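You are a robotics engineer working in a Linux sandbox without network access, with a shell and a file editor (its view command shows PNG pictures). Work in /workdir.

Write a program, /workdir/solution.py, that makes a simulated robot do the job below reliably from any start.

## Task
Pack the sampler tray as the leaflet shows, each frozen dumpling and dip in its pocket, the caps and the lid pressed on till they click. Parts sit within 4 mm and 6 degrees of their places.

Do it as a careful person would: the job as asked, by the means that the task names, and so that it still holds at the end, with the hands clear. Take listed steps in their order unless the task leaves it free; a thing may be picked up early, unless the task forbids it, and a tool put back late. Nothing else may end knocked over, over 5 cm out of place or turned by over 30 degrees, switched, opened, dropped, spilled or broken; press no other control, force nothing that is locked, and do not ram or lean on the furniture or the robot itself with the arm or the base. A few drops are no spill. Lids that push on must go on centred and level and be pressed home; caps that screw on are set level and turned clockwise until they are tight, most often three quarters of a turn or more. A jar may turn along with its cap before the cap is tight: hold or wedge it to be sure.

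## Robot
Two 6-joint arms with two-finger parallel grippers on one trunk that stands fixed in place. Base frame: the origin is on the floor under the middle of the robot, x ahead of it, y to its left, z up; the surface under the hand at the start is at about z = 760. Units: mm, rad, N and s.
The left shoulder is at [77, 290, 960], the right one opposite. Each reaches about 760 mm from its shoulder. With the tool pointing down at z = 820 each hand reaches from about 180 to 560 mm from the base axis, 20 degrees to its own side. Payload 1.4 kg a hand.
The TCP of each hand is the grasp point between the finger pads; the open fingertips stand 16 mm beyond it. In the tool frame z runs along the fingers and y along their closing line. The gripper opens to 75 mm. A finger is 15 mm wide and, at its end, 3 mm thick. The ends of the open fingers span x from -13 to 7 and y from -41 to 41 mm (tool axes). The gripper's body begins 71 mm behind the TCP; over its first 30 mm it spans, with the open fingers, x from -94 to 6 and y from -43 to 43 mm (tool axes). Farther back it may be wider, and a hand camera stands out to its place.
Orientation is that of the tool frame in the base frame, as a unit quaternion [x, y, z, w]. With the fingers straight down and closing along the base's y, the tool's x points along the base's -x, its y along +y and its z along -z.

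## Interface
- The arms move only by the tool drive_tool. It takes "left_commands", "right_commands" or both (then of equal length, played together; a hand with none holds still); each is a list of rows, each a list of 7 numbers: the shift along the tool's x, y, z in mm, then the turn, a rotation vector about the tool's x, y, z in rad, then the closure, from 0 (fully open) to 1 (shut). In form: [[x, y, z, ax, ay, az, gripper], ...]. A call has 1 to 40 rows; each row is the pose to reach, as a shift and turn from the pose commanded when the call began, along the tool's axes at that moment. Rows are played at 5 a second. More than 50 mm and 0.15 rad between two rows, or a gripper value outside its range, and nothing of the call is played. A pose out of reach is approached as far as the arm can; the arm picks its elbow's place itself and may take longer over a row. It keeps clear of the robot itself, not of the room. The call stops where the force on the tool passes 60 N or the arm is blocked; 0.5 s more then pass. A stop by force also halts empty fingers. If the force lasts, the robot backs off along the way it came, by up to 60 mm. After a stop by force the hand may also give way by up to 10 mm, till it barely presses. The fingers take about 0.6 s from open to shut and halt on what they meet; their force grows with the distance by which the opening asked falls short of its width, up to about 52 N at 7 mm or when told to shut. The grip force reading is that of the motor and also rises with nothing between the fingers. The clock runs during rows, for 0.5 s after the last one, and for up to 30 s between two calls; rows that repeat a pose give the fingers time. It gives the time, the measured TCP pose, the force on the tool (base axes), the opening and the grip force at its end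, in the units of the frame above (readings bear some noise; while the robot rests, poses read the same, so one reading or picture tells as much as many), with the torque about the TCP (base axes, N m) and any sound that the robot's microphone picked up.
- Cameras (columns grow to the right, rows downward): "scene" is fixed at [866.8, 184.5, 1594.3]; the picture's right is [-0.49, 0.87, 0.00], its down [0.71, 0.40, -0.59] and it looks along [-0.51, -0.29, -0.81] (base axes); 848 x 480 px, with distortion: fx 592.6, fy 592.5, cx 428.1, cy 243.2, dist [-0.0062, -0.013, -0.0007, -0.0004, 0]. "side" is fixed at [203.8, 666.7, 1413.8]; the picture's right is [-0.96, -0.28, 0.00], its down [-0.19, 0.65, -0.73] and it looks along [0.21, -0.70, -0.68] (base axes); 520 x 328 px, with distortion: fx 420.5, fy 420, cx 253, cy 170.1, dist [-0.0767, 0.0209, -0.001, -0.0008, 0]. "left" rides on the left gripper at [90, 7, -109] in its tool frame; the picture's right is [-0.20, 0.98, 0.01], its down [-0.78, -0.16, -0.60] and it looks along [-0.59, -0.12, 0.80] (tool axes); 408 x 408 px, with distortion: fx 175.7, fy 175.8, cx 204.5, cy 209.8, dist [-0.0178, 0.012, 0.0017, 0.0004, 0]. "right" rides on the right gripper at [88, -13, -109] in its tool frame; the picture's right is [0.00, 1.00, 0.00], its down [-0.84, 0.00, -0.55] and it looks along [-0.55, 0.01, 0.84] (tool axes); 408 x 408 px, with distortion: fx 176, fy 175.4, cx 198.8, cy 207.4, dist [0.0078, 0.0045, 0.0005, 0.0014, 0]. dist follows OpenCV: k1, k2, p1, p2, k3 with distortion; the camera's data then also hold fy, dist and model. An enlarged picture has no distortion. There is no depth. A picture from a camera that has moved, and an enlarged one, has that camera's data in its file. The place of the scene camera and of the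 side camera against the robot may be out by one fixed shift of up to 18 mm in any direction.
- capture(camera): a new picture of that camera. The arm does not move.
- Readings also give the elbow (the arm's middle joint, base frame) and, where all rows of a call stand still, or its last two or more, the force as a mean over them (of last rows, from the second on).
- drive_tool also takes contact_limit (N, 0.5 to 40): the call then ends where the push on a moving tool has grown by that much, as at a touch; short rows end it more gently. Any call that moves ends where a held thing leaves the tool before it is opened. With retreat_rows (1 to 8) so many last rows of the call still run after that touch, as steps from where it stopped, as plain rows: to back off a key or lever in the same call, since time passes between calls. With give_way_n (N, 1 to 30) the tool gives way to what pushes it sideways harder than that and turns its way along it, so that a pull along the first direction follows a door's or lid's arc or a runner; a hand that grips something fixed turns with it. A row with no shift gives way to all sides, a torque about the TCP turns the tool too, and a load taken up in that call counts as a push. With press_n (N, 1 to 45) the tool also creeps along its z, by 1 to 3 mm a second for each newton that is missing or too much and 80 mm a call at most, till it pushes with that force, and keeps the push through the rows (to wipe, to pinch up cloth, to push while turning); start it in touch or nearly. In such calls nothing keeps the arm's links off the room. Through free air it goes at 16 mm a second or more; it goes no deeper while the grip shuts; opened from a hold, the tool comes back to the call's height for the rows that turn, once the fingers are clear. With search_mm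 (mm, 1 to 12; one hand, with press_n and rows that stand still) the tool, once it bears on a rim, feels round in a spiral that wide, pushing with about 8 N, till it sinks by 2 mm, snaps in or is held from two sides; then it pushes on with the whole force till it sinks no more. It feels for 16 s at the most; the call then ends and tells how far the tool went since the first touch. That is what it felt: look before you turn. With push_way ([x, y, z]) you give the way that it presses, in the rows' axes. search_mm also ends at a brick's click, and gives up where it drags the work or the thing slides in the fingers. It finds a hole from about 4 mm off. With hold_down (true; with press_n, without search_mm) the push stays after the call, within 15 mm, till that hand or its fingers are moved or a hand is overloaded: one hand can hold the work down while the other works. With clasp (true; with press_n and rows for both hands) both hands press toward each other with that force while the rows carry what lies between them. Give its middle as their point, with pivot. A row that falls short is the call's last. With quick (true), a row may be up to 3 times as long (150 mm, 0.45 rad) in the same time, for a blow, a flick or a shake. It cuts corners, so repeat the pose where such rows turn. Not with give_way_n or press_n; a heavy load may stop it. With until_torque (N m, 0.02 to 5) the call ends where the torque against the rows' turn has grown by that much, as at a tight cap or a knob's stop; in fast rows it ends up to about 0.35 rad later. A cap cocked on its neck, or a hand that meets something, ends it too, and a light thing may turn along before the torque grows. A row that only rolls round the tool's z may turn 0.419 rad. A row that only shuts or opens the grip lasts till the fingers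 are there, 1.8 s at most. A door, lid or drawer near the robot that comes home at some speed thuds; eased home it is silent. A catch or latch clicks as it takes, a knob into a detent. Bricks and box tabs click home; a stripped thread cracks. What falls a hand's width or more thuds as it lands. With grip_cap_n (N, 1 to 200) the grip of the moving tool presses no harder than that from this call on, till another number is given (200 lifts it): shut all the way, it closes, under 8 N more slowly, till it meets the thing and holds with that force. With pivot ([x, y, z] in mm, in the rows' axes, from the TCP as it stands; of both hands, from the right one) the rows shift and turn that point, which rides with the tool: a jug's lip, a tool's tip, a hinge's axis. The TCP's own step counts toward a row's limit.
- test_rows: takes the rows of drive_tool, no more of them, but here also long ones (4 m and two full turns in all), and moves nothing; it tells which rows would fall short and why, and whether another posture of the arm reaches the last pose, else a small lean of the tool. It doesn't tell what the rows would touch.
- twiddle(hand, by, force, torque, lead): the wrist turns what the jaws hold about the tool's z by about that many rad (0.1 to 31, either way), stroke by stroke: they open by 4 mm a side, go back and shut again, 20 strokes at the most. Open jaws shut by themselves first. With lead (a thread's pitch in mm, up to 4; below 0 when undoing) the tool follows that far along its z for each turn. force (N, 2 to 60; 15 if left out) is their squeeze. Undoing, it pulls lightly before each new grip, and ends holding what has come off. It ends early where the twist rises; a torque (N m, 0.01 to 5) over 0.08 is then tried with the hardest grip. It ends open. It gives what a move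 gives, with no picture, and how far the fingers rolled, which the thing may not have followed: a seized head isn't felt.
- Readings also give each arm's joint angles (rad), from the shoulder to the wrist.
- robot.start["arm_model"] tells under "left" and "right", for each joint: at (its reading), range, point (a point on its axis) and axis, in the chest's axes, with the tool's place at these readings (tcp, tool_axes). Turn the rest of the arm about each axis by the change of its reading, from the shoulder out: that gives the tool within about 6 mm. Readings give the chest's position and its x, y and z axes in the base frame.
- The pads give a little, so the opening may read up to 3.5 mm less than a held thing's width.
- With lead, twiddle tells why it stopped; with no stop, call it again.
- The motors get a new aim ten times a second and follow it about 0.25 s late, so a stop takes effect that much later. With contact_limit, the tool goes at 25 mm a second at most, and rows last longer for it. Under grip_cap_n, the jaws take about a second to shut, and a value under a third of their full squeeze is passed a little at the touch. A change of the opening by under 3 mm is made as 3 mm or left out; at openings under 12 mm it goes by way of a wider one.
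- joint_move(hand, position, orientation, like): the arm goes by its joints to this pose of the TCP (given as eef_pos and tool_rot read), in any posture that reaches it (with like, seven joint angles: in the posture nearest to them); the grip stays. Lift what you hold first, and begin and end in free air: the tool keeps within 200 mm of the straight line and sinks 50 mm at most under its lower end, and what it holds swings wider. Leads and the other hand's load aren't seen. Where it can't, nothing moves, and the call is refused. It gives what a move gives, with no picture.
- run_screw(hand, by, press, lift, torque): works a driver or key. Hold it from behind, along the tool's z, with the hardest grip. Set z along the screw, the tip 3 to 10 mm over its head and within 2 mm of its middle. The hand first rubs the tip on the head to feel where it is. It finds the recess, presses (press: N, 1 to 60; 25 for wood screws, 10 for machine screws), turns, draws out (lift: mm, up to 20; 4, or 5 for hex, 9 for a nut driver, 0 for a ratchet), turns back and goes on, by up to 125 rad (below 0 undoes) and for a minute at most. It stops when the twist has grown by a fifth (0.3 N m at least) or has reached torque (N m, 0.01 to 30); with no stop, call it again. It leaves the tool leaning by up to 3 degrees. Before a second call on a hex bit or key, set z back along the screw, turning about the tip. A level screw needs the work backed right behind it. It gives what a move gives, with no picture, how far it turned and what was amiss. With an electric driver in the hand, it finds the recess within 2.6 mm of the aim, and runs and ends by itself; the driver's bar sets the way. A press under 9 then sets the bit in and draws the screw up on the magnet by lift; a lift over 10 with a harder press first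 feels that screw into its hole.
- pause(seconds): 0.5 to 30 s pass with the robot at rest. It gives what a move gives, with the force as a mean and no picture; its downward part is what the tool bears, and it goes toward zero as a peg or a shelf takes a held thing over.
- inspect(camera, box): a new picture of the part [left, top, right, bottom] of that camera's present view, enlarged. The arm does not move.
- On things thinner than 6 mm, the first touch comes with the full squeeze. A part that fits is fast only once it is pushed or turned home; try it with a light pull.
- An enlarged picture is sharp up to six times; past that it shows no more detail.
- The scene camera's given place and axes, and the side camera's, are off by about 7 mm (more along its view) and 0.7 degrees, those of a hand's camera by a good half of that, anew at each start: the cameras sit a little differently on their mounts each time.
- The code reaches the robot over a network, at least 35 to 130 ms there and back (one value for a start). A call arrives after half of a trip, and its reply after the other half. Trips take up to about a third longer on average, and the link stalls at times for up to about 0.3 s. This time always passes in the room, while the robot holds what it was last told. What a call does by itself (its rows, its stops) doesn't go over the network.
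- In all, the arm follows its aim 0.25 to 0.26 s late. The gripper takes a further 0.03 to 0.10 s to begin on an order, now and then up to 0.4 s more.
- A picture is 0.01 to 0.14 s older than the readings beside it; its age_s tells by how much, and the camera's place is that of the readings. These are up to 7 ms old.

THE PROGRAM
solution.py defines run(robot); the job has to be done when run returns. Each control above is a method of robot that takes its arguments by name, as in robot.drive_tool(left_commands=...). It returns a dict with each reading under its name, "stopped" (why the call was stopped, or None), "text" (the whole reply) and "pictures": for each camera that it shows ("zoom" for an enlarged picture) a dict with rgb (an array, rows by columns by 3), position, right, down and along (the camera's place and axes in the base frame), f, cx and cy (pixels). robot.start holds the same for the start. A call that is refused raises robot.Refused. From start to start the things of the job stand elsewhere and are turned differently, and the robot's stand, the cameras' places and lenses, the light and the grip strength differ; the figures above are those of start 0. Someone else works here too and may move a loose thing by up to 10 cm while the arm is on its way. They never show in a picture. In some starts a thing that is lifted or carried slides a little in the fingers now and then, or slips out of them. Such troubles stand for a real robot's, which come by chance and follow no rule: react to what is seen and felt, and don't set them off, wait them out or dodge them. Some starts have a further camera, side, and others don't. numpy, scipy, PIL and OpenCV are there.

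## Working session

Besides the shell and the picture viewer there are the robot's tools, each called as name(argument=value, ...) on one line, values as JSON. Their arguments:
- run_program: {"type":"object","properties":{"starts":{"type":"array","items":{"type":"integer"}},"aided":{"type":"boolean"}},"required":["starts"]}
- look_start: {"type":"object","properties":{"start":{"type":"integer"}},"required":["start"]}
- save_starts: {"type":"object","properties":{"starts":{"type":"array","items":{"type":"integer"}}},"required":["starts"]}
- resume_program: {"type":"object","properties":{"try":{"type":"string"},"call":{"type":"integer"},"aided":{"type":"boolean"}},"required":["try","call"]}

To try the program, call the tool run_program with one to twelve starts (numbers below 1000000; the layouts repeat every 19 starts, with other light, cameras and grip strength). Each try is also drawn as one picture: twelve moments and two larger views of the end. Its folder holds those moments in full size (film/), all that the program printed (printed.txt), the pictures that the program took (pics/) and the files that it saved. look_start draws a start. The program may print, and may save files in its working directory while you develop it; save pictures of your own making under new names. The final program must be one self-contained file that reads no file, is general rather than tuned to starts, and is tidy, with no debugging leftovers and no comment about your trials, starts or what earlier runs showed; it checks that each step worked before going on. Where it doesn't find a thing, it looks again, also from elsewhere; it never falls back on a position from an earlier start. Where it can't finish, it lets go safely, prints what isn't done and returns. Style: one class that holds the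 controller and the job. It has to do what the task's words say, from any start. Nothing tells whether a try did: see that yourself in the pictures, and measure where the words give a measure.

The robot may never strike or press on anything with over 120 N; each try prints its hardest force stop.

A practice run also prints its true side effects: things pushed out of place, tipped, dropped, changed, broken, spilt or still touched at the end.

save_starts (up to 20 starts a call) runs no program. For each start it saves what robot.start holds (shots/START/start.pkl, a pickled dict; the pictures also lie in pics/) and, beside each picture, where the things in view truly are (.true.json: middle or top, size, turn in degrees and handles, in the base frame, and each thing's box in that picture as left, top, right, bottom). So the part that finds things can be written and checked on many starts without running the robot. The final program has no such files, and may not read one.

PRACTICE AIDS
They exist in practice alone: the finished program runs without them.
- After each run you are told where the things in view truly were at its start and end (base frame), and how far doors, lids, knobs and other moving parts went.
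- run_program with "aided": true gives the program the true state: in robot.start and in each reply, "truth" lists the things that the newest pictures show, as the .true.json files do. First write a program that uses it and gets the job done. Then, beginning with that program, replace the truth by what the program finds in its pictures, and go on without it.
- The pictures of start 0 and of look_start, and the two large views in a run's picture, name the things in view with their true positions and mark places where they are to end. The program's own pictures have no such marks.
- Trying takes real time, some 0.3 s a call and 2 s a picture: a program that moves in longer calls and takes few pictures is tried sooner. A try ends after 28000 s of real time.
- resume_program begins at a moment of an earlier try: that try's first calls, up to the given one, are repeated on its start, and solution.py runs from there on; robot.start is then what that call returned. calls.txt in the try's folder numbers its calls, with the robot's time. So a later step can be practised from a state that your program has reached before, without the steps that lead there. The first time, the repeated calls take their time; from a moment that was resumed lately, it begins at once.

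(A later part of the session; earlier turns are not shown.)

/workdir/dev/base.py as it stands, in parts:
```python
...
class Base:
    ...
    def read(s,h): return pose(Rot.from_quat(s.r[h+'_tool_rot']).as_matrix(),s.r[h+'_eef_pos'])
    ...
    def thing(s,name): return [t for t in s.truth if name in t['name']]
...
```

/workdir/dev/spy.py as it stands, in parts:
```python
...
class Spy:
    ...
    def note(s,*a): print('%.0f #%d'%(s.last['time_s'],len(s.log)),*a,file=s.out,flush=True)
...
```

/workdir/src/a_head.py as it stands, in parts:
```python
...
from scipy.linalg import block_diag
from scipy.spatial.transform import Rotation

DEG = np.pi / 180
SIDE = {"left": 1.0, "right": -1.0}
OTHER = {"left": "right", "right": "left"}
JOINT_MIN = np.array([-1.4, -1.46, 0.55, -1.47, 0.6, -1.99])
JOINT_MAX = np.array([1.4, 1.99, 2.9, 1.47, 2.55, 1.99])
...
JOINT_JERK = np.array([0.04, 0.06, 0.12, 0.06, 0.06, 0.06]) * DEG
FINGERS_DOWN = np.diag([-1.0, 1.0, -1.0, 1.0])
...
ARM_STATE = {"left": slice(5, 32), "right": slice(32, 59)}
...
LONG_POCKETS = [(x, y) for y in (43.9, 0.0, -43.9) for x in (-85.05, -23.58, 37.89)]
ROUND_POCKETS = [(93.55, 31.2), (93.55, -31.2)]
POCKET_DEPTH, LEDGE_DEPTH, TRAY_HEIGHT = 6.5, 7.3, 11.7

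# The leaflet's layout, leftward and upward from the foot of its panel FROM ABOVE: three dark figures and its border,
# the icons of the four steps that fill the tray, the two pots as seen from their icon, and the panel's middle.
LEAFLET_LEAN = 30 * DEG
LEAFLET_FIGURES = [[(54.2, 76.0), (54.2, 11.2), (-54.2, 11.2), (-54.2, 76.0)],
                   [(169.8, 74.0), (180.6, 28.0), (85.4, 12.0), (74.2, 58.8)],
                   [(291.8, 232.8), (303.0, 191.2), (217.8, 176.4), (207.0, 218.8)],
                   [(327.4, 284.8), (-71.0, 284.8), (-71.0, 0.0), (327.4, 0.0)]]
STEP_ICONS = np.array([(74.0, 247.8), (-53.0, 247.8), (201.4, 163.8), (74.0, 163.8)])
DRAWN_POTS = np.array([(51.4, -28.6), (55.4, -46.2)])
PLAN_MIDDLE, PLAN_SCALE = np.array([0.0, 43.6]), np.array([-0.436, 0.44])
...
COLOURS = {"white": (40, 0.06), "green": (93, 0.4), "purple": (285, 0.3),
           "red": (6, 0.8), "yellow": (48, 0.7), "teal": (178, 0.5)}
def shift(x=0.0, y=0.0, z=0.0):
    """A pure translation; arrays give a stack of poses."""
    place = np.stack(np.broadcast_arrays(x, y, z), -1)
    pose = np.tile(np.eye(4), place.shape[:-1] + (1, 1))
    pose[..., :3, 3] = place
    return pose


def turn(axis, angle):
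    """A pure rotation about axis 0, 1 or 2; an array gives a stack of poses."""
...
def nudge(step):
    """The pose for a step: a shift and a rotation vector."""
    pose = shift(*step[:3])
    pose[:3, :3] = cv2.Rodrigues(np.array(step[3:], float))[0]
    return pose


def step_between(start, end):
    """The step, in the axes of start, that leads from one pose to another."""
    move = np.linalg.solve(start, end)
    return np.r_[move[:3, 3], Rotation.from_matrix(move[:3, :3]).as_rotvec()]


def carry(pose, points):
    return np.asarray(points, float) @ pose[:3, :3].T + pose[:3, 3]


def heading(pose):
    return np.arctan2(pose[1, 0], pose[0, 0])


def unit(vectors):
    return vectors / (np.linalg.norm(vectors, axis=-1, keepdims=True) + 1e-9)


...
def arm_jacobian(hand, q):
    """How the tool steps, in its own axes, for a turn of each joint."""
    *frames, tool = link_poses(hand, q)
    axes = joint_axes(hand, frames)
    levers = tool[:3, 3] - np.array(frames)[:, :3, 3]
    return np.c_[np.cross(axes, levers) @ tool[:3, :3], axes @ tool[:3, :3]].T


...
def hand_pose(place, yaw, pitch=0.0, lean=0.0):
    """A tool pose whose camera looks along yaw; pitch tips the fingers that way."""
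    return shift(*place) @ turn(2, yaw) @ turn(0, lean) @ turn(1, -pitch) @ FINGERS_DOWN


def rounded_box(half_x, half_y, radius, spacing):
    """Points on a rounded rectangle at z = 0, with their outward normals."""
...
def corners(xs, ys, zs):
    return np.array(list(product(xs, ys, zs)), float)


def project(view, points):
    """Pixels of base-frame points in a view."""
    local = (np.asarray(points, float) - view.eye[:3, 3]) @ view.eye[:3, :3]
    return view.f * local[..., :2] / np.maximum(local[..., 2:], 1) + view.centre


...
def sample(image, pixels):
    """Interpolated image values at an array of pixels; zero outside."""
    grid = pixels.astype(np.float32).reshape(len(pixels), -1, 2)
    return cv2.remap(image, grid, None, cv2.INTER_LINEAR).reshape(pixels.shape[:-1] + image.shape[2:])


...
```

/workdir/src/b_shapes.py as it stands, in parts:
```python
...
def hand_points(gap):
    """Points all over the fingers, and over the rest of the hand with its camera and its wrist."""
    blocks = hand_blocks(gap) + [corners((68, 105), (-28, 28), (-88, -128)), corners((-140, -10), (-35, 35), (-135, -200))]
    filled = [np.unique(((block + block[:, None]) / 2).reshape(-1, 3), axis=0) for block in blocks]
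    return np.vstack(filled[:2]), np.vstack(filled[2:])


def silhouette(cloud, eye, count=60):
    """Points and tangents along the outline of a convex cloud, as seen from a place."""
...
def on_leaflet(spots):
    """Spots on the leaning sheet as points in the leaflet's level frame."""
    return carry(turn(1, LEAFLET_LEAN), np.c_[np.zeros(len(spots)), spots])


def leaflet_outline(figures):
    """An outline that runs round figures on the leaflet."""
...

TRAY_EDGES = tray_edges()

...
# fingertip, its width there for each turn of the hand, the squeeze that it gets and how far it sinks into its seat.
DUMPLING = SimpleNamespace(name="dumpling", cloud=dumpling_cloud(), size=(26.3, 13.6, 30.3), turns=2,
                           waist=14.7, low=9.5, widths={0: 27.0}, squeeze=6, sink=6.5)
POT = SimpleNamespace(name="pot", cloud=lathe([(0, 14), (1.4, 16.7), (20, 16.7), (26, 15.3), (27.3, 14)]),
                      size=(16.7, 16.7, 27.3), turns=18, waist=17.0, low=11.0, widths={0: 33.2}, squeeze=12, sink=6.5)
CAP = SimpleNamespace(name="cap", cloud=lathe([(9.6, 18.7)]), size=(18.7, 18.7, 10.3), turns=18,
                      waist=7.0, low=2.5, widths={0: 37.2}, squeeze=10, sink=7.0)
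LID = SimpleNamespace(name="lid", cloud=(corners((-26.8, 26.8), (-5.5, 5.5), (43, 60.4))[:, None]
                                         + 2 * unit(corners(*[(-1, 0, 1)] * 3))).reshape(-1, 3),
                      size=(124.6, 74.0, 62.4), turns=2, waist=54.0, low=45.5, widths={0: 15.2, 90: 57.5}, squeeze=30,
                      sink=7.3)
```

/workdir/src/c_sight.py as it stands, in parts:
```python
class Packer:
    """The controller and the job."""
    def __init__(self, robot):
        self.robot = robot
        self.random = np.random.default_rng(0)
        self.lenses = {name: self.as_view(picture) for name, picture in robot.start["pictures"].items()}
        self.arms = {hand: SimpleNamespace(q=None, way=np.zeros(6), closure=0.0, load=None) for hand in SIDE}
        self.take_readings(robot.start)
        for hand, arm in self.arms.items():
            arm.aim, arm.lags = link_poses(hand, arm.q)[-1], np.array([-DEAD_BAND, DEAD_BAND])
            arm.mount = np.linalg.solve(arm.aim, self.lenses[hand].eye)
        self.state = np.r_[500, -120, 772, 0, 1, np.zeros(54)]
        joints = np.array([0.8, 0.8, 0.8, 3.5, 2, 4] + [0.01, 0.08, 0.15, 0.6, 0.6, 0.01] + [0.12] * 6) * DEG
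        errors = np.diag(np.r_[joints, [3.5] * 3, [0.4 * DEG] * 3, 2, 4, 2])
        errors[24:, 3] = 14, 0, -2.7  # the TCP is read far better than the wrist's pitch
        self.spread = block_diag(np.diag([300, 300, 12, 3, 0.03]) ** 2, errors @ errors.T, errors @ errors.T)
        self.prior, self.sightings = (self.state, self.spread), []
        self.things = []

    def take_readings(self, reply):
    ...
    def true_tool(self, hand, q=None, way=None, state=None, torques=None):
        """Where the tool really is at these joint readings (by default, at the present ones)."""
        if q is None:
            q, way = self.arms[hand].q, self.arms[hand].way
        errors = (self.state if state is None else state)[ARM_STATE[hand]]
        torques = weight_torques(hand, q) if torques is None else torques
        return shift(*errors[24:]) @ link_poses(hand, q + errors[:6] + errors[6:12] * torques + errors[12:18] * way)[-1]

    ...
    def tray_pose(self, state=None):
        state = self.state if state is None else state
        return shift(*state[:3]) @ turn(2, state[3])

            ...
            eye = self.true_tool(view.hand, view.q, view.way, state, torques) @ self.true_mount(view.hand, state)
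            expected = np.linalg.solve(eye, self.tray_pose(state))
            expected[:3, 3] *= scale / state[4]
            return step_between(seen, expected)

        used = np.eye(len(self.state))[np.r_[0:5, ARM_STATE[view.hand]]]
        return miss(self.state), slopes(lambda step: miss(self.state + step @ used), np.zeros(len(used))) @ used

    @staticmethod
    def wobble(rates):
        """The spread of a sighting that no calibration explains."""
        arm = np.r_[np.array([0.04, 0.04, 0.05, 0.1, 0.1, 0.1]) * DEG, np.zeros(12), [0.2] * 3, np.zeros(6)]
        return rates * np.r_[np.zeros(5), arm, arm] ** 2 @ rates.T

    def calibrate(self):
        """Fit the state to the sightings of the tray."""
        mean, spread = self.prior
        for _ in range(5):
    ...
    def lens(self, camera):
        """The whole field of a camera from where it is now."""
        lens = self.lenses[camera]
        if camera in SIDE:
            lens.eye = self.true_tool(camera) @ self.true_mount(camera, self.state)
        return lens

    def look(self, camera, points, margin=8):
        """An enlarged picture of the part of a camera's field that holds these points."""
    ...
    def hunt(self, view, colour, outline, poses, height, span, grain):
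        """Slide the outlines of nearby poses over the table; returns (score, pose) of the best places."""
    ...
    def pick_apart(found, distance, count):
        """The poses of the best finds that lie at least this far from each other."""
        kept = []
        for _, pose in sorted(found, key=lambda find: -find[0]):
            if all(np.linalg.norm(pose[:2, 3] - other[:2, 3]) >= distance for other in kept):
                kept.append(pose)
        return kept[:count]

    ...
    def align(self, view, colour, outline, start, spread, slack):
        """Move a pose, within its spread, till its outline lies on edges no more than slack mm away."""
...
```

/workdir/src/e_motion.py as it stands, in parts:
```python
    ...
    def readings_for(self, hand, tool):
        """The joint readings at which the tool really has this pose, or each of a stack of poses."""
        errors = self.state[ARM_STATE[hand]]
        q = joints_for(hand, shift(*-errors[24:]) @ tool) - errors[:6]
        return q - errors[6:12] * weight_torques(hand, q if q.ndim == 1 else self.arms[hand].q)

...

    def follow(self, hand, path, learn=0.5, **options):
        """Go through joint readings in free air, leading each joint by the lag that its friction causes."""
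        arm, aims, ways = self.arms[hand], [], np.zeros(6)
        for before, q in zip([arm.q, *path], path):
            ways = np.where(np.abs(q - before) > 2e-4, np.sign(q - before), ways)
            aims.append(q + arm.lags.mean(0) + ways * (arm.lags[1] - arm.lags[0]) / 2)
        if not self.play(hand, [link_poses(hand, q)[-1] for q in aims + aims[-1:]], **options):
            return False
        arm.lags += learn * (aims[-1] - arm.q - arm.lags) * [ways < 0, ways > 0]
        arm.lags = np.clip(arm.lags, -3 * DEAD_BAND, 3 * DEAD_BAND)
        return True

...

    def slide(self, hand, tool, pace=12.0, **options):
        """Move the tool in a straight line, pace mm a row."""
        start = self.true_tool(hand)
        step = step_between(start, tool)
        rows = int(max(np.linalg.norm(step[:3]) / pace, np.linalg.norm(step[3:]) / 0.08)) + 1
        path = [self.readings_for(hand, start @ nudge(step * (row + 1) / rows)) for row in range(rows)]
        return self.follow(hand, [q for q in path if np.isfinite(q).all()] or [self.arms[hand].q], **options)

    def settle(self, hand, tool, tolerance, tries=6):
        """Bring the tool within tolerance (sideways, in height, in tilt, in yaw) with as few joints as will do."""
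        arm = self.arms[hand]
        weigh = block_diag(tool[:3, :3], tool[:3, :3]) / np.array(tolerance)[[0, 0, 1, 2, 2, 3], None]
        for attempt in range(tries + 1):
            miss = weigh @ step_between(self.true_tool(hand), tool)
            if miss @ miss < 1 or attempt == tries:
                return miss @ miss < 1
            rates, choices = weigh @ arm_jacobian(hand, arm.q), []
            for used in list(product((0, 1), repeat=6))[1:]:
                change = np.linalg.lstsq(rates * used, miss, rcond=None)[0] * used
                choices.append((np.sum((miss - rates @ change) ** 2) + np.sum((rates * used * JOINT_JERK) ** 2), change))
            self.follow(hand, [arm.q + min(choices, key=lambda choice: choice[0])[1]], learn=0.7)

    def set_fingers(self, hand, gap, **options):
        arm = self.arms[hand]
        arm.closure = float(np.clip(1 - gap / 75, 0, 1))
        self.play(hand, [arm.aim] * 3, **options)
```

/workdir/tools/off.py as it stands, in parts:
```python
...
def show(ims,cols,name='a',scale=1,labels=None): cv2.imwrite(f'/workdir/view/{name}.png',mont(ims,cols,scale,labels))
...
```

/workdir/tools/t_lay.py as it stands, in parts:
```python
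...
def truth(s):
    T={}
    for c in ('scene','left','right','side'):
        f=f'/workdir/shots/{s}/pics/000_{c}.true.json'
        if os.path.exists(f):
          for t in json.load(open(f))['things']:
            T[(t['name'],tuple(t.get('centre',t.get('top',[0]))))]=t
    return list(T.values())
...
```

```bash
cd /workdir && cat > src/d_parts.py <<'E'
    # Finding parts

    def everything(self):
        """The loose parts and the packed ones."""
        return self.things + [SimpleNamespace(kind=slot.kind, pose=self.tray_pose() @ slot.lies)
                              for slot in self.slots if slot.lies is not None]

    def outline_of(self, kind):
        return lambda eye: silhouette(kind.cloud * self.scale, eye)

    def body_of(self, kind, pose):
        return carry(pose, kind.body * self.scale)

    @staticmethod
    def colour_at(view, pixels, names):
        """The one of these colours that most of the pixels have, or None."""
        tints = sample(view.tints, pixels)[sample(view.clear, pixels) > 0.99] @ (1, 1j)
        hues, strengths = np.array(list(COLOURS.values())).T
        nearest = 1 + np.abs(np.angle(tints[:, None] / np.exp(1j * hues[1:] * DEG))).argmin(1)
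        votes = np.bincount(nearest * (np.abs(tints) > 0.45 * strengths[nearest]), minlength=len(COLOURS))
        count, name = max((count, name) for count, name in zip(votes, COLOURS) if name in names)
        return name if count > max(len(pixels) / 5, len(tints) / 3) else None

    def measure(self, view, part, pose, spread):
        """Fit a part's outline near a pose; it has no support unless the colour within is the part's."""
        spread = np.array(spread) * (1, 1, 1, DEG, DEG, DEG if part.kind.turns == 2 else 1e-5)
        outline = self.outline_of(part.kind)
        fit = self.align(view, part.colour, outline, pose, np.diag(spread ** 2), 3)
        _, pixels, _ = self.draw(view, outline, fit.pose)
        inside = pixels.mean(0) + (pixels - pixels.mean(0)) * np.resize([0.3, 0.55, 0.8], (len(pixels), 1))
        fit.support *= fit.shown > 0.3 and self.colour_at(view, inside, COLOURS) == part.colour
        return fit

    def comb(self, view, colour, outline, places, yaws, rise, grain):
        """Hunt for an outline, in these turns, round each of the places that a view shows."""
        found = []
        for place in places:
            if sample(view.clear, project(view, place + corners((-60, 60), (-60, 60), [rise]))).any():
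                found += self.hunt(view, colour, outline, shift(*place) @ turn(2, yaws), place[2] + rise, 0.56 * TILE, grain)
        return found

    def refind(self, view, part, pose, spread=(8, 8, 0.3, 0.3, 0.3, 15)):
        """The best fit for a part that may lie a little off the given pose."""
        yaws = np.array([0, -7, 7, -14, 14] if part.kind.turns == 2 else [0]) * DEG
        found = self.hunt(view, part.colour, self.outline_of(part.kind), pose @ turn(2, yaws), pose[2, 3] + part.kind.waist, 11, 1.0)
        fits = [self.measure(view, part, start, spread) for start in [pose] + self.pick_apart(found, 2, 2)]
        return max(fits, key=lambda fit: fit.support)

    def locate(self, hand, part, view, pose):
        """Check a find from two more sides, which also gives its height; None if it doesn't hold up."""
        sights = [(view.eye[:3, 3], pose[:3, 3])]
        for side in (1, -1):
            view = self.face(hand, self.body_of(part.kind, pose), pose[:3, 3] + (-70, 100 * side, 210), 14)
            fit = self.refind(view, part, pose, (8, 8, 5, 1, 1, 15))
            if fit.support < SURE:
                return None
            sights.append((view.eye[:3, 3], fit.pose[:3, 3]))
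        across = [np.eye(3) - 0.97 * np.outer(unit(place - eye), unit(place - eye)) for eye, place in sights]
        place = np.linalg.solve(sum(across), sum(weight @ place for weight, (_, place) in zip(across, sights)))
        self.note("locate", part.colour, part.kind.name, place - (0, 0, self.table))
        level = min(self.table + np.array([0, STEEL_FLOOR, TRAY_HEIGHT]) * self.scale,
                    key=lambda level: abs(level - place[2]) + 0.5 * abs(level - pose[2, 3]))
        return shift(*place[:2], level if abs(level - place[2]) < 3.5 else place[2]) @ turn(2, heading(fit.pose))

    def missing(self):
        """One open slot for each sort of part of which too few are known."""
        def count(parts, like):
            return sum(part.kind is like.kind and part.colour == like.colour for part in parts)

        wanted = [slot for slot in self.slots if slot.lies is None]
        return list({(slot.kind.name, slot.colour): slot for slot in wanted
                     if count(self.things, slot) < count(wanted, slot)}.values())

    def survey(self, near):
        """Look the table over tile by tile, outward from a place, till no part is missing."""
        tiles = near + corners(*[np.arange(-9, 10) * TILE] * 2, [self.table - near[2]])
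        tiles = [tile for tile in tiles if tile[0] > 150 and np.hypot(tile[0] - 60, abs(tile[1]) - 300) < 690
                 and abs(tile[1]) < 720 and self.room(tile + corners((-60, 60), (-60, 60), [0]), self.leaflet_solid()).max() > 0]
        place = near
        while tiles and self.missing():
            tiles.sort(key=lambda tile: np.linalg.norm(tile - near) + 0.8 * np.linalg.norm(tile - place))
            place = tiles.pop(0)
            hand = self.busy if place[1] * SIDE[self.busy] > -140 else OTHER[self.busy]
            view = self.face(hand, place + corners((-95, 0, 95), (-95, 0, 95), [20]), place + (-70, 0, 290))
            for part in self.missing():
                foot = place + (0, 0, STEEL_FLOOR * (part.kind is DUMPLING))
                yaws = np.arange(0, 180, 10 if part.kind.turns == 2 else 180) * DEG
                found = self.comb(view, part.colour, self.outline_of(part.kind), [foot], yaws, part.kind.waist, 1.5)
                for pose in self.pick_apart(found, 15, 6):
                    fit = self.measure(view, part, pose, (8, 8, 3, 1, 1, 10))
                    known = [other for other in self.everything() if other.kind is part.kind
                             and np.linalg.norm(other.pose[:2, 3] - fit.pose[:2, 3]) < 18]
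                    if fit.support > SURE and fit.shown > 0.6 and not known:
                        pose = self.locate(hand, part, view, shift(z=foot[2] - fit.pose[2, 3]) @ fit.pose)
                        if pose is not None:
                            self.things.append(SimpleNamespace(kind=part.kind, colour=part.colour, pose=pose))

    # The leaflet

    def fit_leaflet(self, view, places, yaws):
        """Find the leaflet by its panel FROM ABOVE, round these places; False if it doesn't show."""
        spread = np.diag([30, 30, 30, 0.06, 0.06, 0.3]) ** 2
        found = self.comb(view, "grey", leaflet_outline(LEAFLET_FIGURES[:1]), places, yaws, 40, 3)
        for pose, first in product(self.pick_apart(found, 10, 16), (1, 2)):
            for figures in (first, 2, 4):
                fit = self.align(view, "grey", leaflet_outline(LEAFLET_FIGURES[:figures]), pose, spread, 12)
                pose = fit.pose
            if fit.support > 0.8 and fit.shown > 0.6:
                self.leaflet = pose
                return True
        return False

    def find_leaflet(self, hand):
        for y, yaw in product((130, 250, 0), (0, 0.5, -0.5)):
            self.travel(hand, hand_pose((360, y * SIDE[hand], 1000), yaw, 0.85))
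            view = self.look(hand, carry(self.lens(hand).eye, corners((-90, 90), (-110, 40), [100])))
            if self.fit_leaflet(view, corners(range(420, 900, TILE), range(-500, 560, TILE), [self.table]),
                                np.arange(-52, 53, 4) * DEG):
                return
        raise RuntimeError("the leaflet was not found")

    def read_colours(self, hand, spots, names):
        """Which of these colours the leaflet shows at each spot."""
        patches = [carry(self.leaflet, on_leaflet(spot + corners(range(-5, 6), range(-3, 4), [0])[:, :2])) for spot in spots]
        view = self.look(hand, np.vstack(patches), 14)
        return [self.colour_at(view, project(view, patch), names) for patch in patches]

    def read_leaflet(self, hand):
        """List the slots in the order of the leaflet's steps, each with the colour that it shows there."""
        doughs, dips = ["white", "green", "purple"], ["red", "yellow"]
        for _ in range(6):
            eye = carry(self.leaflet, (-230, 110, 240)) + self.random.normal(0, 25, 3)
            view = self.face(hand, carry(self.leaflet, on_leaflet(np.vstack(LEAFLET_FIGURES + [STEP_ICONS]))), eye, 20)
            if not self.fit_leaflet(view, [self.leaflet[:3, 3]], heading(self.leaflet) + np.arange(-9, 10, 3) * DEG):
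                continue
            steps = [self.read_colours(hand, [icon], doughs + dips)[0] for icon in STEP_ICONS]
            plan = self.read_colours(hand, PLAN_MIDDLE + PLAN_SCALE * LONG_POCKETS, doughs)
            slots = []
            for step, icon in zip(steps, STEP_ICONS):
                if step in dips:
                    pots = self.read_colours(hand, icon + DRAWN_POTS, dips)
                    slots += [(POT, colour, (*at, -POCKET_DEPTH)) for colour, at in zip(pots, ROUND_POCKETS)]
                slots += [(DUMPLING, colour, (*at, -POCKET_DEPTH)) for colour, at in zip(plan, LONG_POCKETS) if colour == step]
            self.note("leaflet", steps, [c for _, c, _ in slots], plan, self.leaflet[:3, 3] - (0, 0, self.table))
            if sorted(str(colour) for _, colour, _ in slots) == sorted(3 * doughs + dips):
                slots += [(CAP, "white", (*at, CAP_SEAT)) for at in ROUND_POCKETS] + [(LID, "teal", (0, 0, LID_SEAT))]
                self.slots = [SimpleNamespace(kind=kind, colour=colour, place=np.array(place), lies=None, clicked=False)
                              for kind, colour, place in slots]
                return
        raise RuntimeError("the leaflet could not be read")

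E
python - <<'E'
s=open('/workdir/src/e_motion.py').read()
s=s.replace("def follow(self, hand, path, learn=0.5, **options):","def follow(self, hand, path, learn=0.12):").replace("aims + aims[-1:]], **options)","aims + aims[-1:]])")
a=s.index("    @staticmethod\n    def sweep");b=s.index("    def slide")
s=s[:a]+s[b:]
s=s.replace("def slide(self, hand, tool, pace=12.0, **options):","def slide(self, hand, tool, pace=12.0, learn=0.12):").replace("or [self.arms[hand].q], **options)","or [self.arms[hand].q], learn)")
a=s.index("    def settle");b=s.index("    def set_fingers")
s=s[:a]+'''    def settle(self, hand, tool, tolerance, tries=7):
        """Bring the tool within tolerance (mm sideways and in height, degrees of tilt and yaw) with few joints."""
        arm = self.arms[hand]
        lags = arm.lags.copy()
        weigh = block_diag(tool[:3, :3], tool[:3, :3] / DEG) / np.array(tolerance)[[0, 0, 1, 2, 2, 3], None]
        for _ in range(tries):
            miss = weigh @ step_between(self.true_tool(hand), tool)
            if miss @ miss < 1:
                break
            rates, choices = weigh @ arm_jacobian(hand, arm.q), []
            for used in list(product((0, 1), repeat=6))[1:]:
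                change = np.linalg.lstsq(rates * used, miss, rcond=None)[0] * used
                choices.append((np.sum((miss - rates @ change) ** 2) + np.sum((rates * used * JOINT_JERK) ** 2), change))
            self.follow(hand, [arm.q + min(choices, key=lambda choice: choice[0])[1]], learn=0.55)
        arm.lags += 0.8 * (lags - arm.lags)

'''+s[b:].rstrip()+'''

    def reachable(self, hand, tools):
        q = self.readings_for(hand, tools)
        return ((q > JOINT_MIN) & (q < JOINT_MAX)).all(-1)

    def raised(self, hand, tool, height):
        """The pose this far above another, tipped outward where the arm would be too short."""
        hinge = unit(np.cross(tool[:3, 3] - (60, 300 * SIDE[hand], 0), (0, 0, 1))) @ tool[:3, :3]
        for angle in np.arange(0, 45, 1.5) * DEG:
            pose = shift(z=height) @ tool @ nudge(np.r_[0, 0, 0, angle * hinge])
            q = self.readings_for(hand, pose)
            if q[2] > JOINT_MIN[2] - 0.1 and q[3] < JOINT_MAX[3] + 0.04:
                break
        return pose

    def rise(self, hand):
        """Lift the hand straight up till fingers and load are above the small parts."""
        tool, load = self.true_tool(hand), self.arms[hand].load
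        lowest = load.pose[2, 3] if load else tool[2, 3] - 16
        tops = [pose[2, 3] + size[2] for pose, size in self.solids(load)[:-1] if np.linalg.norm(pose[:2, 3] - tool[:2, 3]) < 60]
        height = max(tops + [self.table + 40]) + 16 - lowest
        if height > 3:
            self.slide(hand, self.raised(hand, tool, height), learn=0)

    def travel(self, hand, tool):
        """Take the tool to a pose by as low a way as keeps the hand and its load clear of everything."""
        if hand != self.busy:
            self.park(self.busy)
        arm, start, routes, self.busy = self.arms[hand], self.true_tool(hand), [], hand
        points = np.vstack(hand_points(max(arm.gap, 75 * (1 - arm.closure))))
        if arm.load:
            points = np.r_[points, self.body_of(arm.load.kind, arm.hold)]
        step, goal = step_between(start, tool), self.readings_for(hand, tool)
        rows = int(max(np.linalg.norm(step[:3]) / 36, np.linalg.norm(step[3:]) / 0.12, np.abs(goal - arm.q).max() / 0.14)) + 2
        tools = np.array([self.true_tool(hand, q, 0) for q in np.linspace(arm.q, goal, rows)])
        for draw, level in product((0, 70, 140), (0, 85, 105, 130, 170)):
            tools[:, :3, 3] = np.linspace(start[:3, 3], tool[:3, 3], rows)
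            tools[:, 0, 3] -= draw * np.sin(np.linspace(0, np.pi, rows))
            route = np.array([self.raised(hand, pose, max(0, self.table + level - pose[2, 3])) for pose in tools])
            routes.append((self.room(carry(route, points), self.solids(arm.load)).min(), route))
            if routes[-1][0] > 13:
                break
        route = max(routes, key=lambda route: int(route[0] / 3))[1]
        route = [route[0]] * int(route[0, 2, 3] > start[2, 3] + 5) + [*route] + [route[-1]] * int(route[-1, 2, 3] > tool[2, 3] + 5)
        self.follow(hand, [self.readings_for(hand, pose) for pose in route] + [goal])

    def park(self, hand):
        self.rise(hand)
        self.travel(hand, hand_pose((230, 450 * SIDE[hand], 1000), 0.1 * SIDE[hand], 0.25))

    def face(self, hand, points, eye, margin=8, ease=30):
        """Bring a hand's camera near a place from which it sees these points, and take their picture."""
        arm, random, count = self.arms[hand], self.random, 1500
        swing = np.arctan2(eye[1] - 300 * SIDE[hand], eye[0] + 60)
        tools = hand_pose((0, 0, 0), swing + random.uniform(-1.3, 1.3, count), random.uniform(-0.2, 1.1, count),
                          random.uniform(-0.3, 0.3, count))
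        strays = random.standard_normal((count, 3)) * random.choice((3, 15, 40, 90), (count, 1))
        tools[:, :3, 3] = eye + strays - tools[:, :3, :3] @ arm.mount[:3, 3]
        local = carry(np.linalg.inv(tools @ arm.mount), points)
        seen = (np.abs(local[..., 0]) < local[..., 2]) & (np.abs(local[..., 1] + 0.48 * local[..., 2]) < 0.55 * local[..., 2])
        costs = np.linalg.norm(strays, axis=1) + 500 * (1 - seen.mean(1))
        costs += ease * np.abs(self.readings_for(hand, tools) - arm.q).max(1)
        usable = self.reachable(hand, tools) & (tools[:, 0, 3] > 230) & (tools[:, 2, 3] > self.table + 85)
        body, solids = np.vstack(hand_points(75)), self.solids(arm.load)
        if not arm.load:
            arm.closure = 0.0
        for tool in tools[usable][np.argsort(costs[usable])]:
            if self.room(carry(tool, body), solids).min() > 30:
                self.travel(hand, tool)
                break
        return self.look(hand, points, margin)

    # Planning

    def leaflet_solid(self):
        """The leaflet with its stand; far away as long as it isn't known."""
        return [(self.leaflet @ turn(1, LEAFLET_LEAN) @ shift(195, 128, -100), (200, 205, 390))]

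    def solids(self, apart=None):
        """Pose and size of all that stands in the way, apart from one thing; the leaflet comes last."""
        tray = self.tray_pose() @ shift(z=-TRAY_HEIGHT * self.scale), np.array([125.5, 74.8, TRAY_HEIGHT]) * self.scale
        parts = [(part.pose, np.array(part.kind.size) * self.scale) for part in self.everything() if part is not apart]
        return [tray] + parts + self.leaflet_solid()

    @staticmethod
    def room(points, solids):
        """How far each point is from the nearest of these solids."""
        room = np.full(points.shape[:-1], np.inf)
        for pose, (half_x, half_y, height) in solids:
            x, y, z = np.moveaxis((points - pose[:3, 3]) @ pose[:3, :3], -1, 0)
            radius = half_y if half_y < 30 else 5
            beside = np.hypot(np.maximum(np.abs(x) - half_x + radius, 0), np.maximum(np.abs(y) - half_y + radius, 0))
            room = np.minimum(room, np.maximum(beside - radius, z - height))
        return room

    def strain(self, hand, tools, gap, apart, rise=20):
        """How hard each of these tool poses is to reach and how cramped it is; inf where it can't be done."""
        usable = self.reachable(hand, tools) & self.reachable(hand, shift(z=rise) @ tools)
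        q, solids = self.readings_for(hand, tools)[usable], self.solids(apart)
        fingers, rest = (carry(tools[usable], points) for points in hand_points(gap))
        near = np.minimum(self.room(rest, solids), rest[..., 2] - self.table).min(-1)
        strain = np.full(usable.shape, np.inf)
        strain[usable] = ((q[:, 5] / 2.4) ** 4 + (0.55 / q[:, 2]) ** 4 + np.maximum(1 - near / 14, 0) ** 2 * 8
                          + np.maximum(1 - self.room(fingers, solids).min(-1) / 2.5, 0) ** 2 / 4)
        return strain

    def grasps(self, kind):
        """The ways to hold a part: the tool's pose in its frame, the width gripped and how awkward that is."""
        grasps = []
        leans = (0, -4, 4, -8, 8, -12, 12, -17, 17, -23, 23) if kind is DUMPLING else [0]
        for (yaw, width), pitch, lean in product(kind.widths.items(), range(-12, 49, 6), leans):
            tool = hand_pose((0, 0, kind.waist * self.scale), yaw * DEG, pitch * DEG, lean * DEG) @ shift(z=-16)
            spare = carry(tool, hand_points(width)[0])[:, 2].min() - kind.low * self.scale
            grasps.append(SimpleNamespace(tool=tool @ shift(z=max(3.5, spare / -tool[2, 2])), width=width * self.scale,
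                                          cost=((pitch - 5) / 28) ** 2 + (lean / 9) ** 2 + yaw / 120))
        return grasps

    def free_spots(self, thing):
        """Random poses at which a part can be laid aside: where the dumplings stood, or on the table well away."""
        count, random = 4000, self.random
        poses = shift(random.uniform(230, 640, count), random.uniform(-500, 300, count), self.table)
        poses = poses @ turn(2, random.uniform(0, np.pi, count))
        bodies = self.body_of(thing.kind, poses)
        feet = self.body_of(thing.kind, poses @ np.diag([0.6, 0.6, 0, 1]))[..., :2]
        on_steel = (self.steel.find_simplex(feet) >= 0).all(1) & (thing.kind is not LID)
        on_table = (self.worktop.find_simplex(feet) >= 0).all(1)
        on_table &= np.linalg.norm(bodies[..., :2] - (self.steel.min_bound + self.steel.max_bound) / 2, axis=2).min(1) > 185
        poses[on_steel, 2, 3] += STEEL_FLOOR * self.scale
        return poses[(on_steel | on_table) & (self.room(bodies, self.solids(thing)).min(1) > 12)][:120]

    def best_moves(self, thing, starts, ends):
        """The easiest move of a part with one grip, from each start to each end; one of the two is a single pose."""
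        kind, grasps = thing.kind, self.grasps(thing.kind)
        if len(starts) + len(ends) > 2:
            grasps = [grasp for grasp in grasps if grasp.cost < 4]
        turns = turn(2, np.arange(kind.turns) * 2 * np.pi / kind.turns)
        tools, options = turns[:, None] @ np.array([grasp.tool for grasp in grasps]), []
        for hand in SIDE:
            take, put = np.broadcast_arrays(*(self.strain(hand, poses[:, None, None] @ tools, grasps[0].width + 11, thing,
                                                          kind.size[2] / 2) for poses in (starts, ends)))
            costs = take.min(1) + put.min(1) + [grasp.cost for grasp in grasps]
            options.append([SimpleNamespace(cost=costs[i, g], hand=hand, grasp=grasps[g], thing=thing,
                                            take=turns[take[i, :, g].argmin()], put=turns[put[i, :, g].argmin()])
                            for i, g in enumerate(costs.argmin(1))])
        return [min(pair, key=lambda move: move.cost) for pair in zip(*options)]

    def plan(self, slot):
        """The next move for a slot: a fitting part goes into it, or first to a spot from where that is easier."""
        seat = self.seat(slot)
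        things = [thing for thing in self.things if thing.kind is slot.kind and thing.colour == slot.colour]
        things = [thing for thing in things if np.linalg.norm(thing.pose[:3, 3] - seat[:3, 3]) < 25] or things
        move = min((self.best_moves(thing, thing.pose[None], seat[None])[0] for thing in things),
                   key=lambda move: (move.cost, move.thing.pose[1, 3]))
        move.slot = slot
        if move.cost > 3:
            spots = self.free_spots(move.thing)
            legs = self.best_moves(move.thing, move.thing.pose[None], spots), self.best_moves(move.thing, spots, seat[None])
            for spot, first, second in zip(spots, *legs):
                first.cost, first.slot, first.spot = first.cost + second.cost + 2, None, spot
                move = min(move, first, key=lambda option: option.cost)
        if not np.isfinite(move.cost):
            raise RuntimeError(f"a {slot.colour} {slot.kind.name} or its place is out of reach")
        return move

    def seat(self, slot):
        return self.tray_pose() @ shift(*slot.place * self.scale)

'''
open('/workdir/src/e_motion.py','w').write(s)

s=open('/workdir/src/a_head.py').read()
s=s.replace('''    return np.asarray(points, float) @ pose[:3, :3].T + pose[:3, 3]''','''    """Points given in a pose's frame, in the outer frame; a stack of poses gives a stack of point sets."""
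    return np.asarray(points, float) @ np.swapaxes(pose[..., :3, :3], -1, -2) + (pose[:3, 3] if pose.ndim == 2 else pose[:, None, :3, 3])''')
s=s.replace("POCKET_DEPTH, LEDGE_DEPTH, TRAY_HEIGHT = 6.5, 7.3, 11.7\n","POCKET_DEPTH, LEDGE_DEPTH, TRAY_HEIGHT = 6.5, 7.3, 11.7\nCAP_SEAT, LID_SEAT = 15.0, -6.0\nSTEEL_FLOOR = 4.0\nTILE = 130\nSURE = 0.7\n")
open('/workdir/src/a_head.py','w').write(s)
s=open('/workdir/src/b_shapes.py').read()
s=s.replace("TRAY_EDGES = ",'''def part_kind(size, **traits):
    """A kind of part, with points round its foot and round its top."""
    ring = rounded_box(*size[:2], size[1] if size[1] < 30 else 1, max(size[1] / 2, 12))[0]
    return SimpleNamespace(size=size, body=np.r_[ring, ring + (0, 0, size[2])], **traits)


TRAY_EDGES = ''').replace("= SimpleNamespace(name=","= part_kind(name=")
open('/workdir/src/b_shapes.py','w').write(s)
s=open('/workdir/src/a_head.py').read().replace("from scipy.spatial.transform","from scipy.spatial import Delaunay\nfrom scipy.spatial.transform")
open('/workdir/src/a_head.py','w').write(s)
s=open('/workdir/src/c_sight.py').read().replace("        self.things = []\n","        self.things, self.slots, self.leaflet, self.busy = [], [], shift(5000), \"right\"\n        self.steel = self.worktop = None\n")
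open('/workdir/src/c_sight.py','w').write(s+"\n")
E
cat > tools/t_plan.py <<'E'
from off import *
from t_lay import truth
def job(a):
    s,seed=a;P=Packer(SimpleNamespace(start=pickle.load(open('/workdir/shots/0/start.pkl','rb'))));T=truth(s);rng=np.random.default_rng(seed+s)
    tr=[t for t in T if 'black' in t['name']][0];P.state[:5]=*tr['centre'][:2],tr['foot_top_z'][1],tr['yaw']*DEG,tr['size'][0]/251
    if seed:
        for h in SIDE: P.state[ARM_STATE[h]][:6]=rng.normal(size=6)*[.5,.5,.5,3,1.5,3]*DEG
    for t in T:
        n=t['name'];k=DUMPLING if n.endswith('dumpling') else POT if 'dip' in n else CAP if 'cap' in n else LID if 'lid' in n else None
        if k: P.things.append(SimpleNamespace(kind=k,colour=next((c for c in COLOURS if c in n),'teal'),pose=shift(*t['centre'][:2],t['foot_top_z'][0])@turn(2,t['yaw']*DEG)))
    plan='purple green white green white purple white purple green'.split()
    S=[(DUMPLING,c,(*at,-6.5)) for st in('white','green','purple') for c,at in zip(plan,LONG_POCKETS) if c==st]+[(POT,c,(*at,-6.5)) for c,at in zip(('yellow','red'),ROUND_POCKETS)]+[(CAP,'white',(*at,15)) for at in ROUND_POCKETS]+[(LID,'teal',(0,0,-6))]
    P.slots=[SimpleNamespace(kind=k,colour=c,place=np.array(p),lies=None) for k,c,p in S]
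    feet=lambda L:np.vstack([P.body_of(t.kind,t.pose@np.diag([.6,.6,0,1]))[:,:2] for t in L])
    P.steel=Delaunay(feet([t for t in P.things if t.kind is DUMPLING]));P.worktop=Delaunay(np.vstack([P.body_of(t.kind,t.pose)[:,:2] for t in P.things]));out=[];t0=time.time()
    for sl in P.slots:
        for i in range(3):
            try: m=P.plan(sl)
            except RuntimeError: out.append('FAIL');break
            R=(m.grasp.tool@FINGERS_DOWN)[:3,:3];e=Rotation.from_matrix(R).as_euler('ZXY',degrees=True)
            out.append('%s%s%d%s%s%s'%(m.hand[0],'x' if e[0]>45 else '',round(-e[2]),'/%d'%round(e[1]) if abs(e[1])>1 else '','(%.0f)'%m.cost if m.cost>3 and m.slot else '',' ' if m.slot else '>'))
            if m.slot: sl.lies=shift(*sl.place*P.scale);P.things=[t for t in P.things if t is not m.thing];break
            m.thing.pose=m.spot;out[-1]+='s' if m.spot[2,3]>P.table+1 else ''
    return '%d %.0fs '%(s,time.time()-t0)+''.join(out)
if __name__=='__main__':
    from multiprocessing import Pool
    for o in Pool(2).map(job,[(s,int(sys.argv[1])) for s in (map(int,sys.argv[2:]) if sys.argv[2:] else range(19))],1): print(o)
E
python tools/t_plan.py 0
```

```text
multiprocessing.pool.RemoteTraceback: 
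"""
Traceback (most recent call last):
  File "/workdir/tools/t_plan.py", line 10, in job
    if k: P.things.append(SimpleNamespace(kind=k,colour=next((c for c in COLOURS if c in n),'teal'),pose=shift(*t['centre'][:2],t['foot_top_z'][0])@turn(2,t['yaw']*DEG)))
                                                                                                                                ~^^^^^^^^^^^^^^
KeyError: 'foot_top_z'
"""

The above exception was the direct cause of the following exception:

Traceback (most recent call last):
  File "/workdir/tools/t_plan.py", line 27, in <module>
    for o in Pool(2).map(job,[(s,int(sys.argv[1])) for s in (map(int,sys.argv[2:]) if sys.argv[2:] else range(19))],1): print(o)
             ~~~~~~~~~~~^^^^^^^^^^^^^^^^^^^^^^^^^^^^^^^^^^^^^^^^^^^^^^^^^^^^^^^^^^^^^^^^^^^^^^^^^^^^^^^^^^^^^^^^^^^^^^
KeyError: 'foot_top_z'
```

```bash
cd /workdir && python -c "
import sys;sys.path.insert(0,'tools')
from t_lay import *
for s in range(19):
  for t in truth(s):
    if 'tilt' not in t: print(s,str(t)[:150])" | head -8; sed -i "s/T=truth(s);/T=[t for t in truth(s) if 'tilt' in t];/" tools/t_plan.py; python tools/t_plan.py 0 2>&1 | tail -25
```

```text
16 {'name': 'dumpling', 'centre': [631.0, -303.0, 762.0], 'corners': [[621.0, -283.0, 764.0], [625.0, -326.0, 764.0], [638.0, -333.0, 763.0], [638.0, -27
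0 2s r18/-4 l12 l6 r12 l6 l12 l12 l18 l6 r6 r6 r6 r6 r6 
1 1s l36 l12 l6 l24 l6 l18 l12 l24 l6 r30 r12 r24 r12 rx24 
2 4s r18 r24 l18 r6 r12 l6>sr6 r6 r12 r24/-4 r6 r6 r6 r6 r6 
3 4s r24 r24 l12 r12/-4 r18 l30/8 r24/-4 l6>r6 l24/4 r12 r6 r12 r6 r6 
4 2s r18 l24/4 l12 r6 r12 r24 r6 r6 r6 r6 r6 r6 r6 r24 
5 1s l24 l12 l6 l12 l6 l18 l6 l18 l6 l30 l30 l30 r30 rx42 
6 4s r18 l30/4 l12 r24 l0/-4 l30 l-6/-8 l12>r6 l18 r6 r6 r6 r6 r6 
7 12s l12>r0/4 l42 l24 l6>r0/8 l24/4 l18>r6 l42(4) l6>r12 l30/4 r18 r6 r18 r6 r12 
8 4s r12 r24/-4 l18 r24/4 l24 l6>r6 r6 r12 l30/4 r12 r6 r12 r6 r6 
9 8s r6 r24/-4 l18>r6 r18 l6>sr6 l18/4>r6 r30/4 r24/-4 r36/-4 r6 r6 r6 r12 r18 
10 2s l-12/-4 l12 l6 l-6/-4 l6 l12 l12/4 l12/4 l6 r24 l18 r24 r18 rx42 
11 4s r6 r12 r6/4 r18 r30/4 r30/4 r18/-4 l6>r6 l24/4 r6 r6 r6 r6 r6 
12 11s r42 l36/8 l24 l12>r-6/4 l30/4 l18>r6 r30/-8(5) l12>r12 l24/4 r12 r6 r12 r6 r18 
13 2s l36/4 l18 l6 l-6/-4 l6 l18 l12/4 l24 l6 r6 r12 r6 r6 r12 
14 3s r0 r12 r18 r12 r24/4 r36/-4(3) r24 r0/4 r30/4 r6 r6 r6 r6 r18 
15 18s r0/23(13) l42/12(5) l30 r0/-23(13) l24>r0/12(3) r30/-4 l42/12(8) l6>sr0/12(3) l36/8(3) r30 r18 r30 r18 r36>rx24 
16 2s r6 r6/4 l6 r12 l12 l24 r12 r30 l12 r6 r6 r6 r6 r6 
17 2s l18 l6 l6 l6 l6 l12 l6 l12 l6 r6 r6 r6 r6 r6 
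18 2s r12 l18 l12 l24 l12 l24 r6 r18 l18 r6 r6 r6 r6 r6 
```

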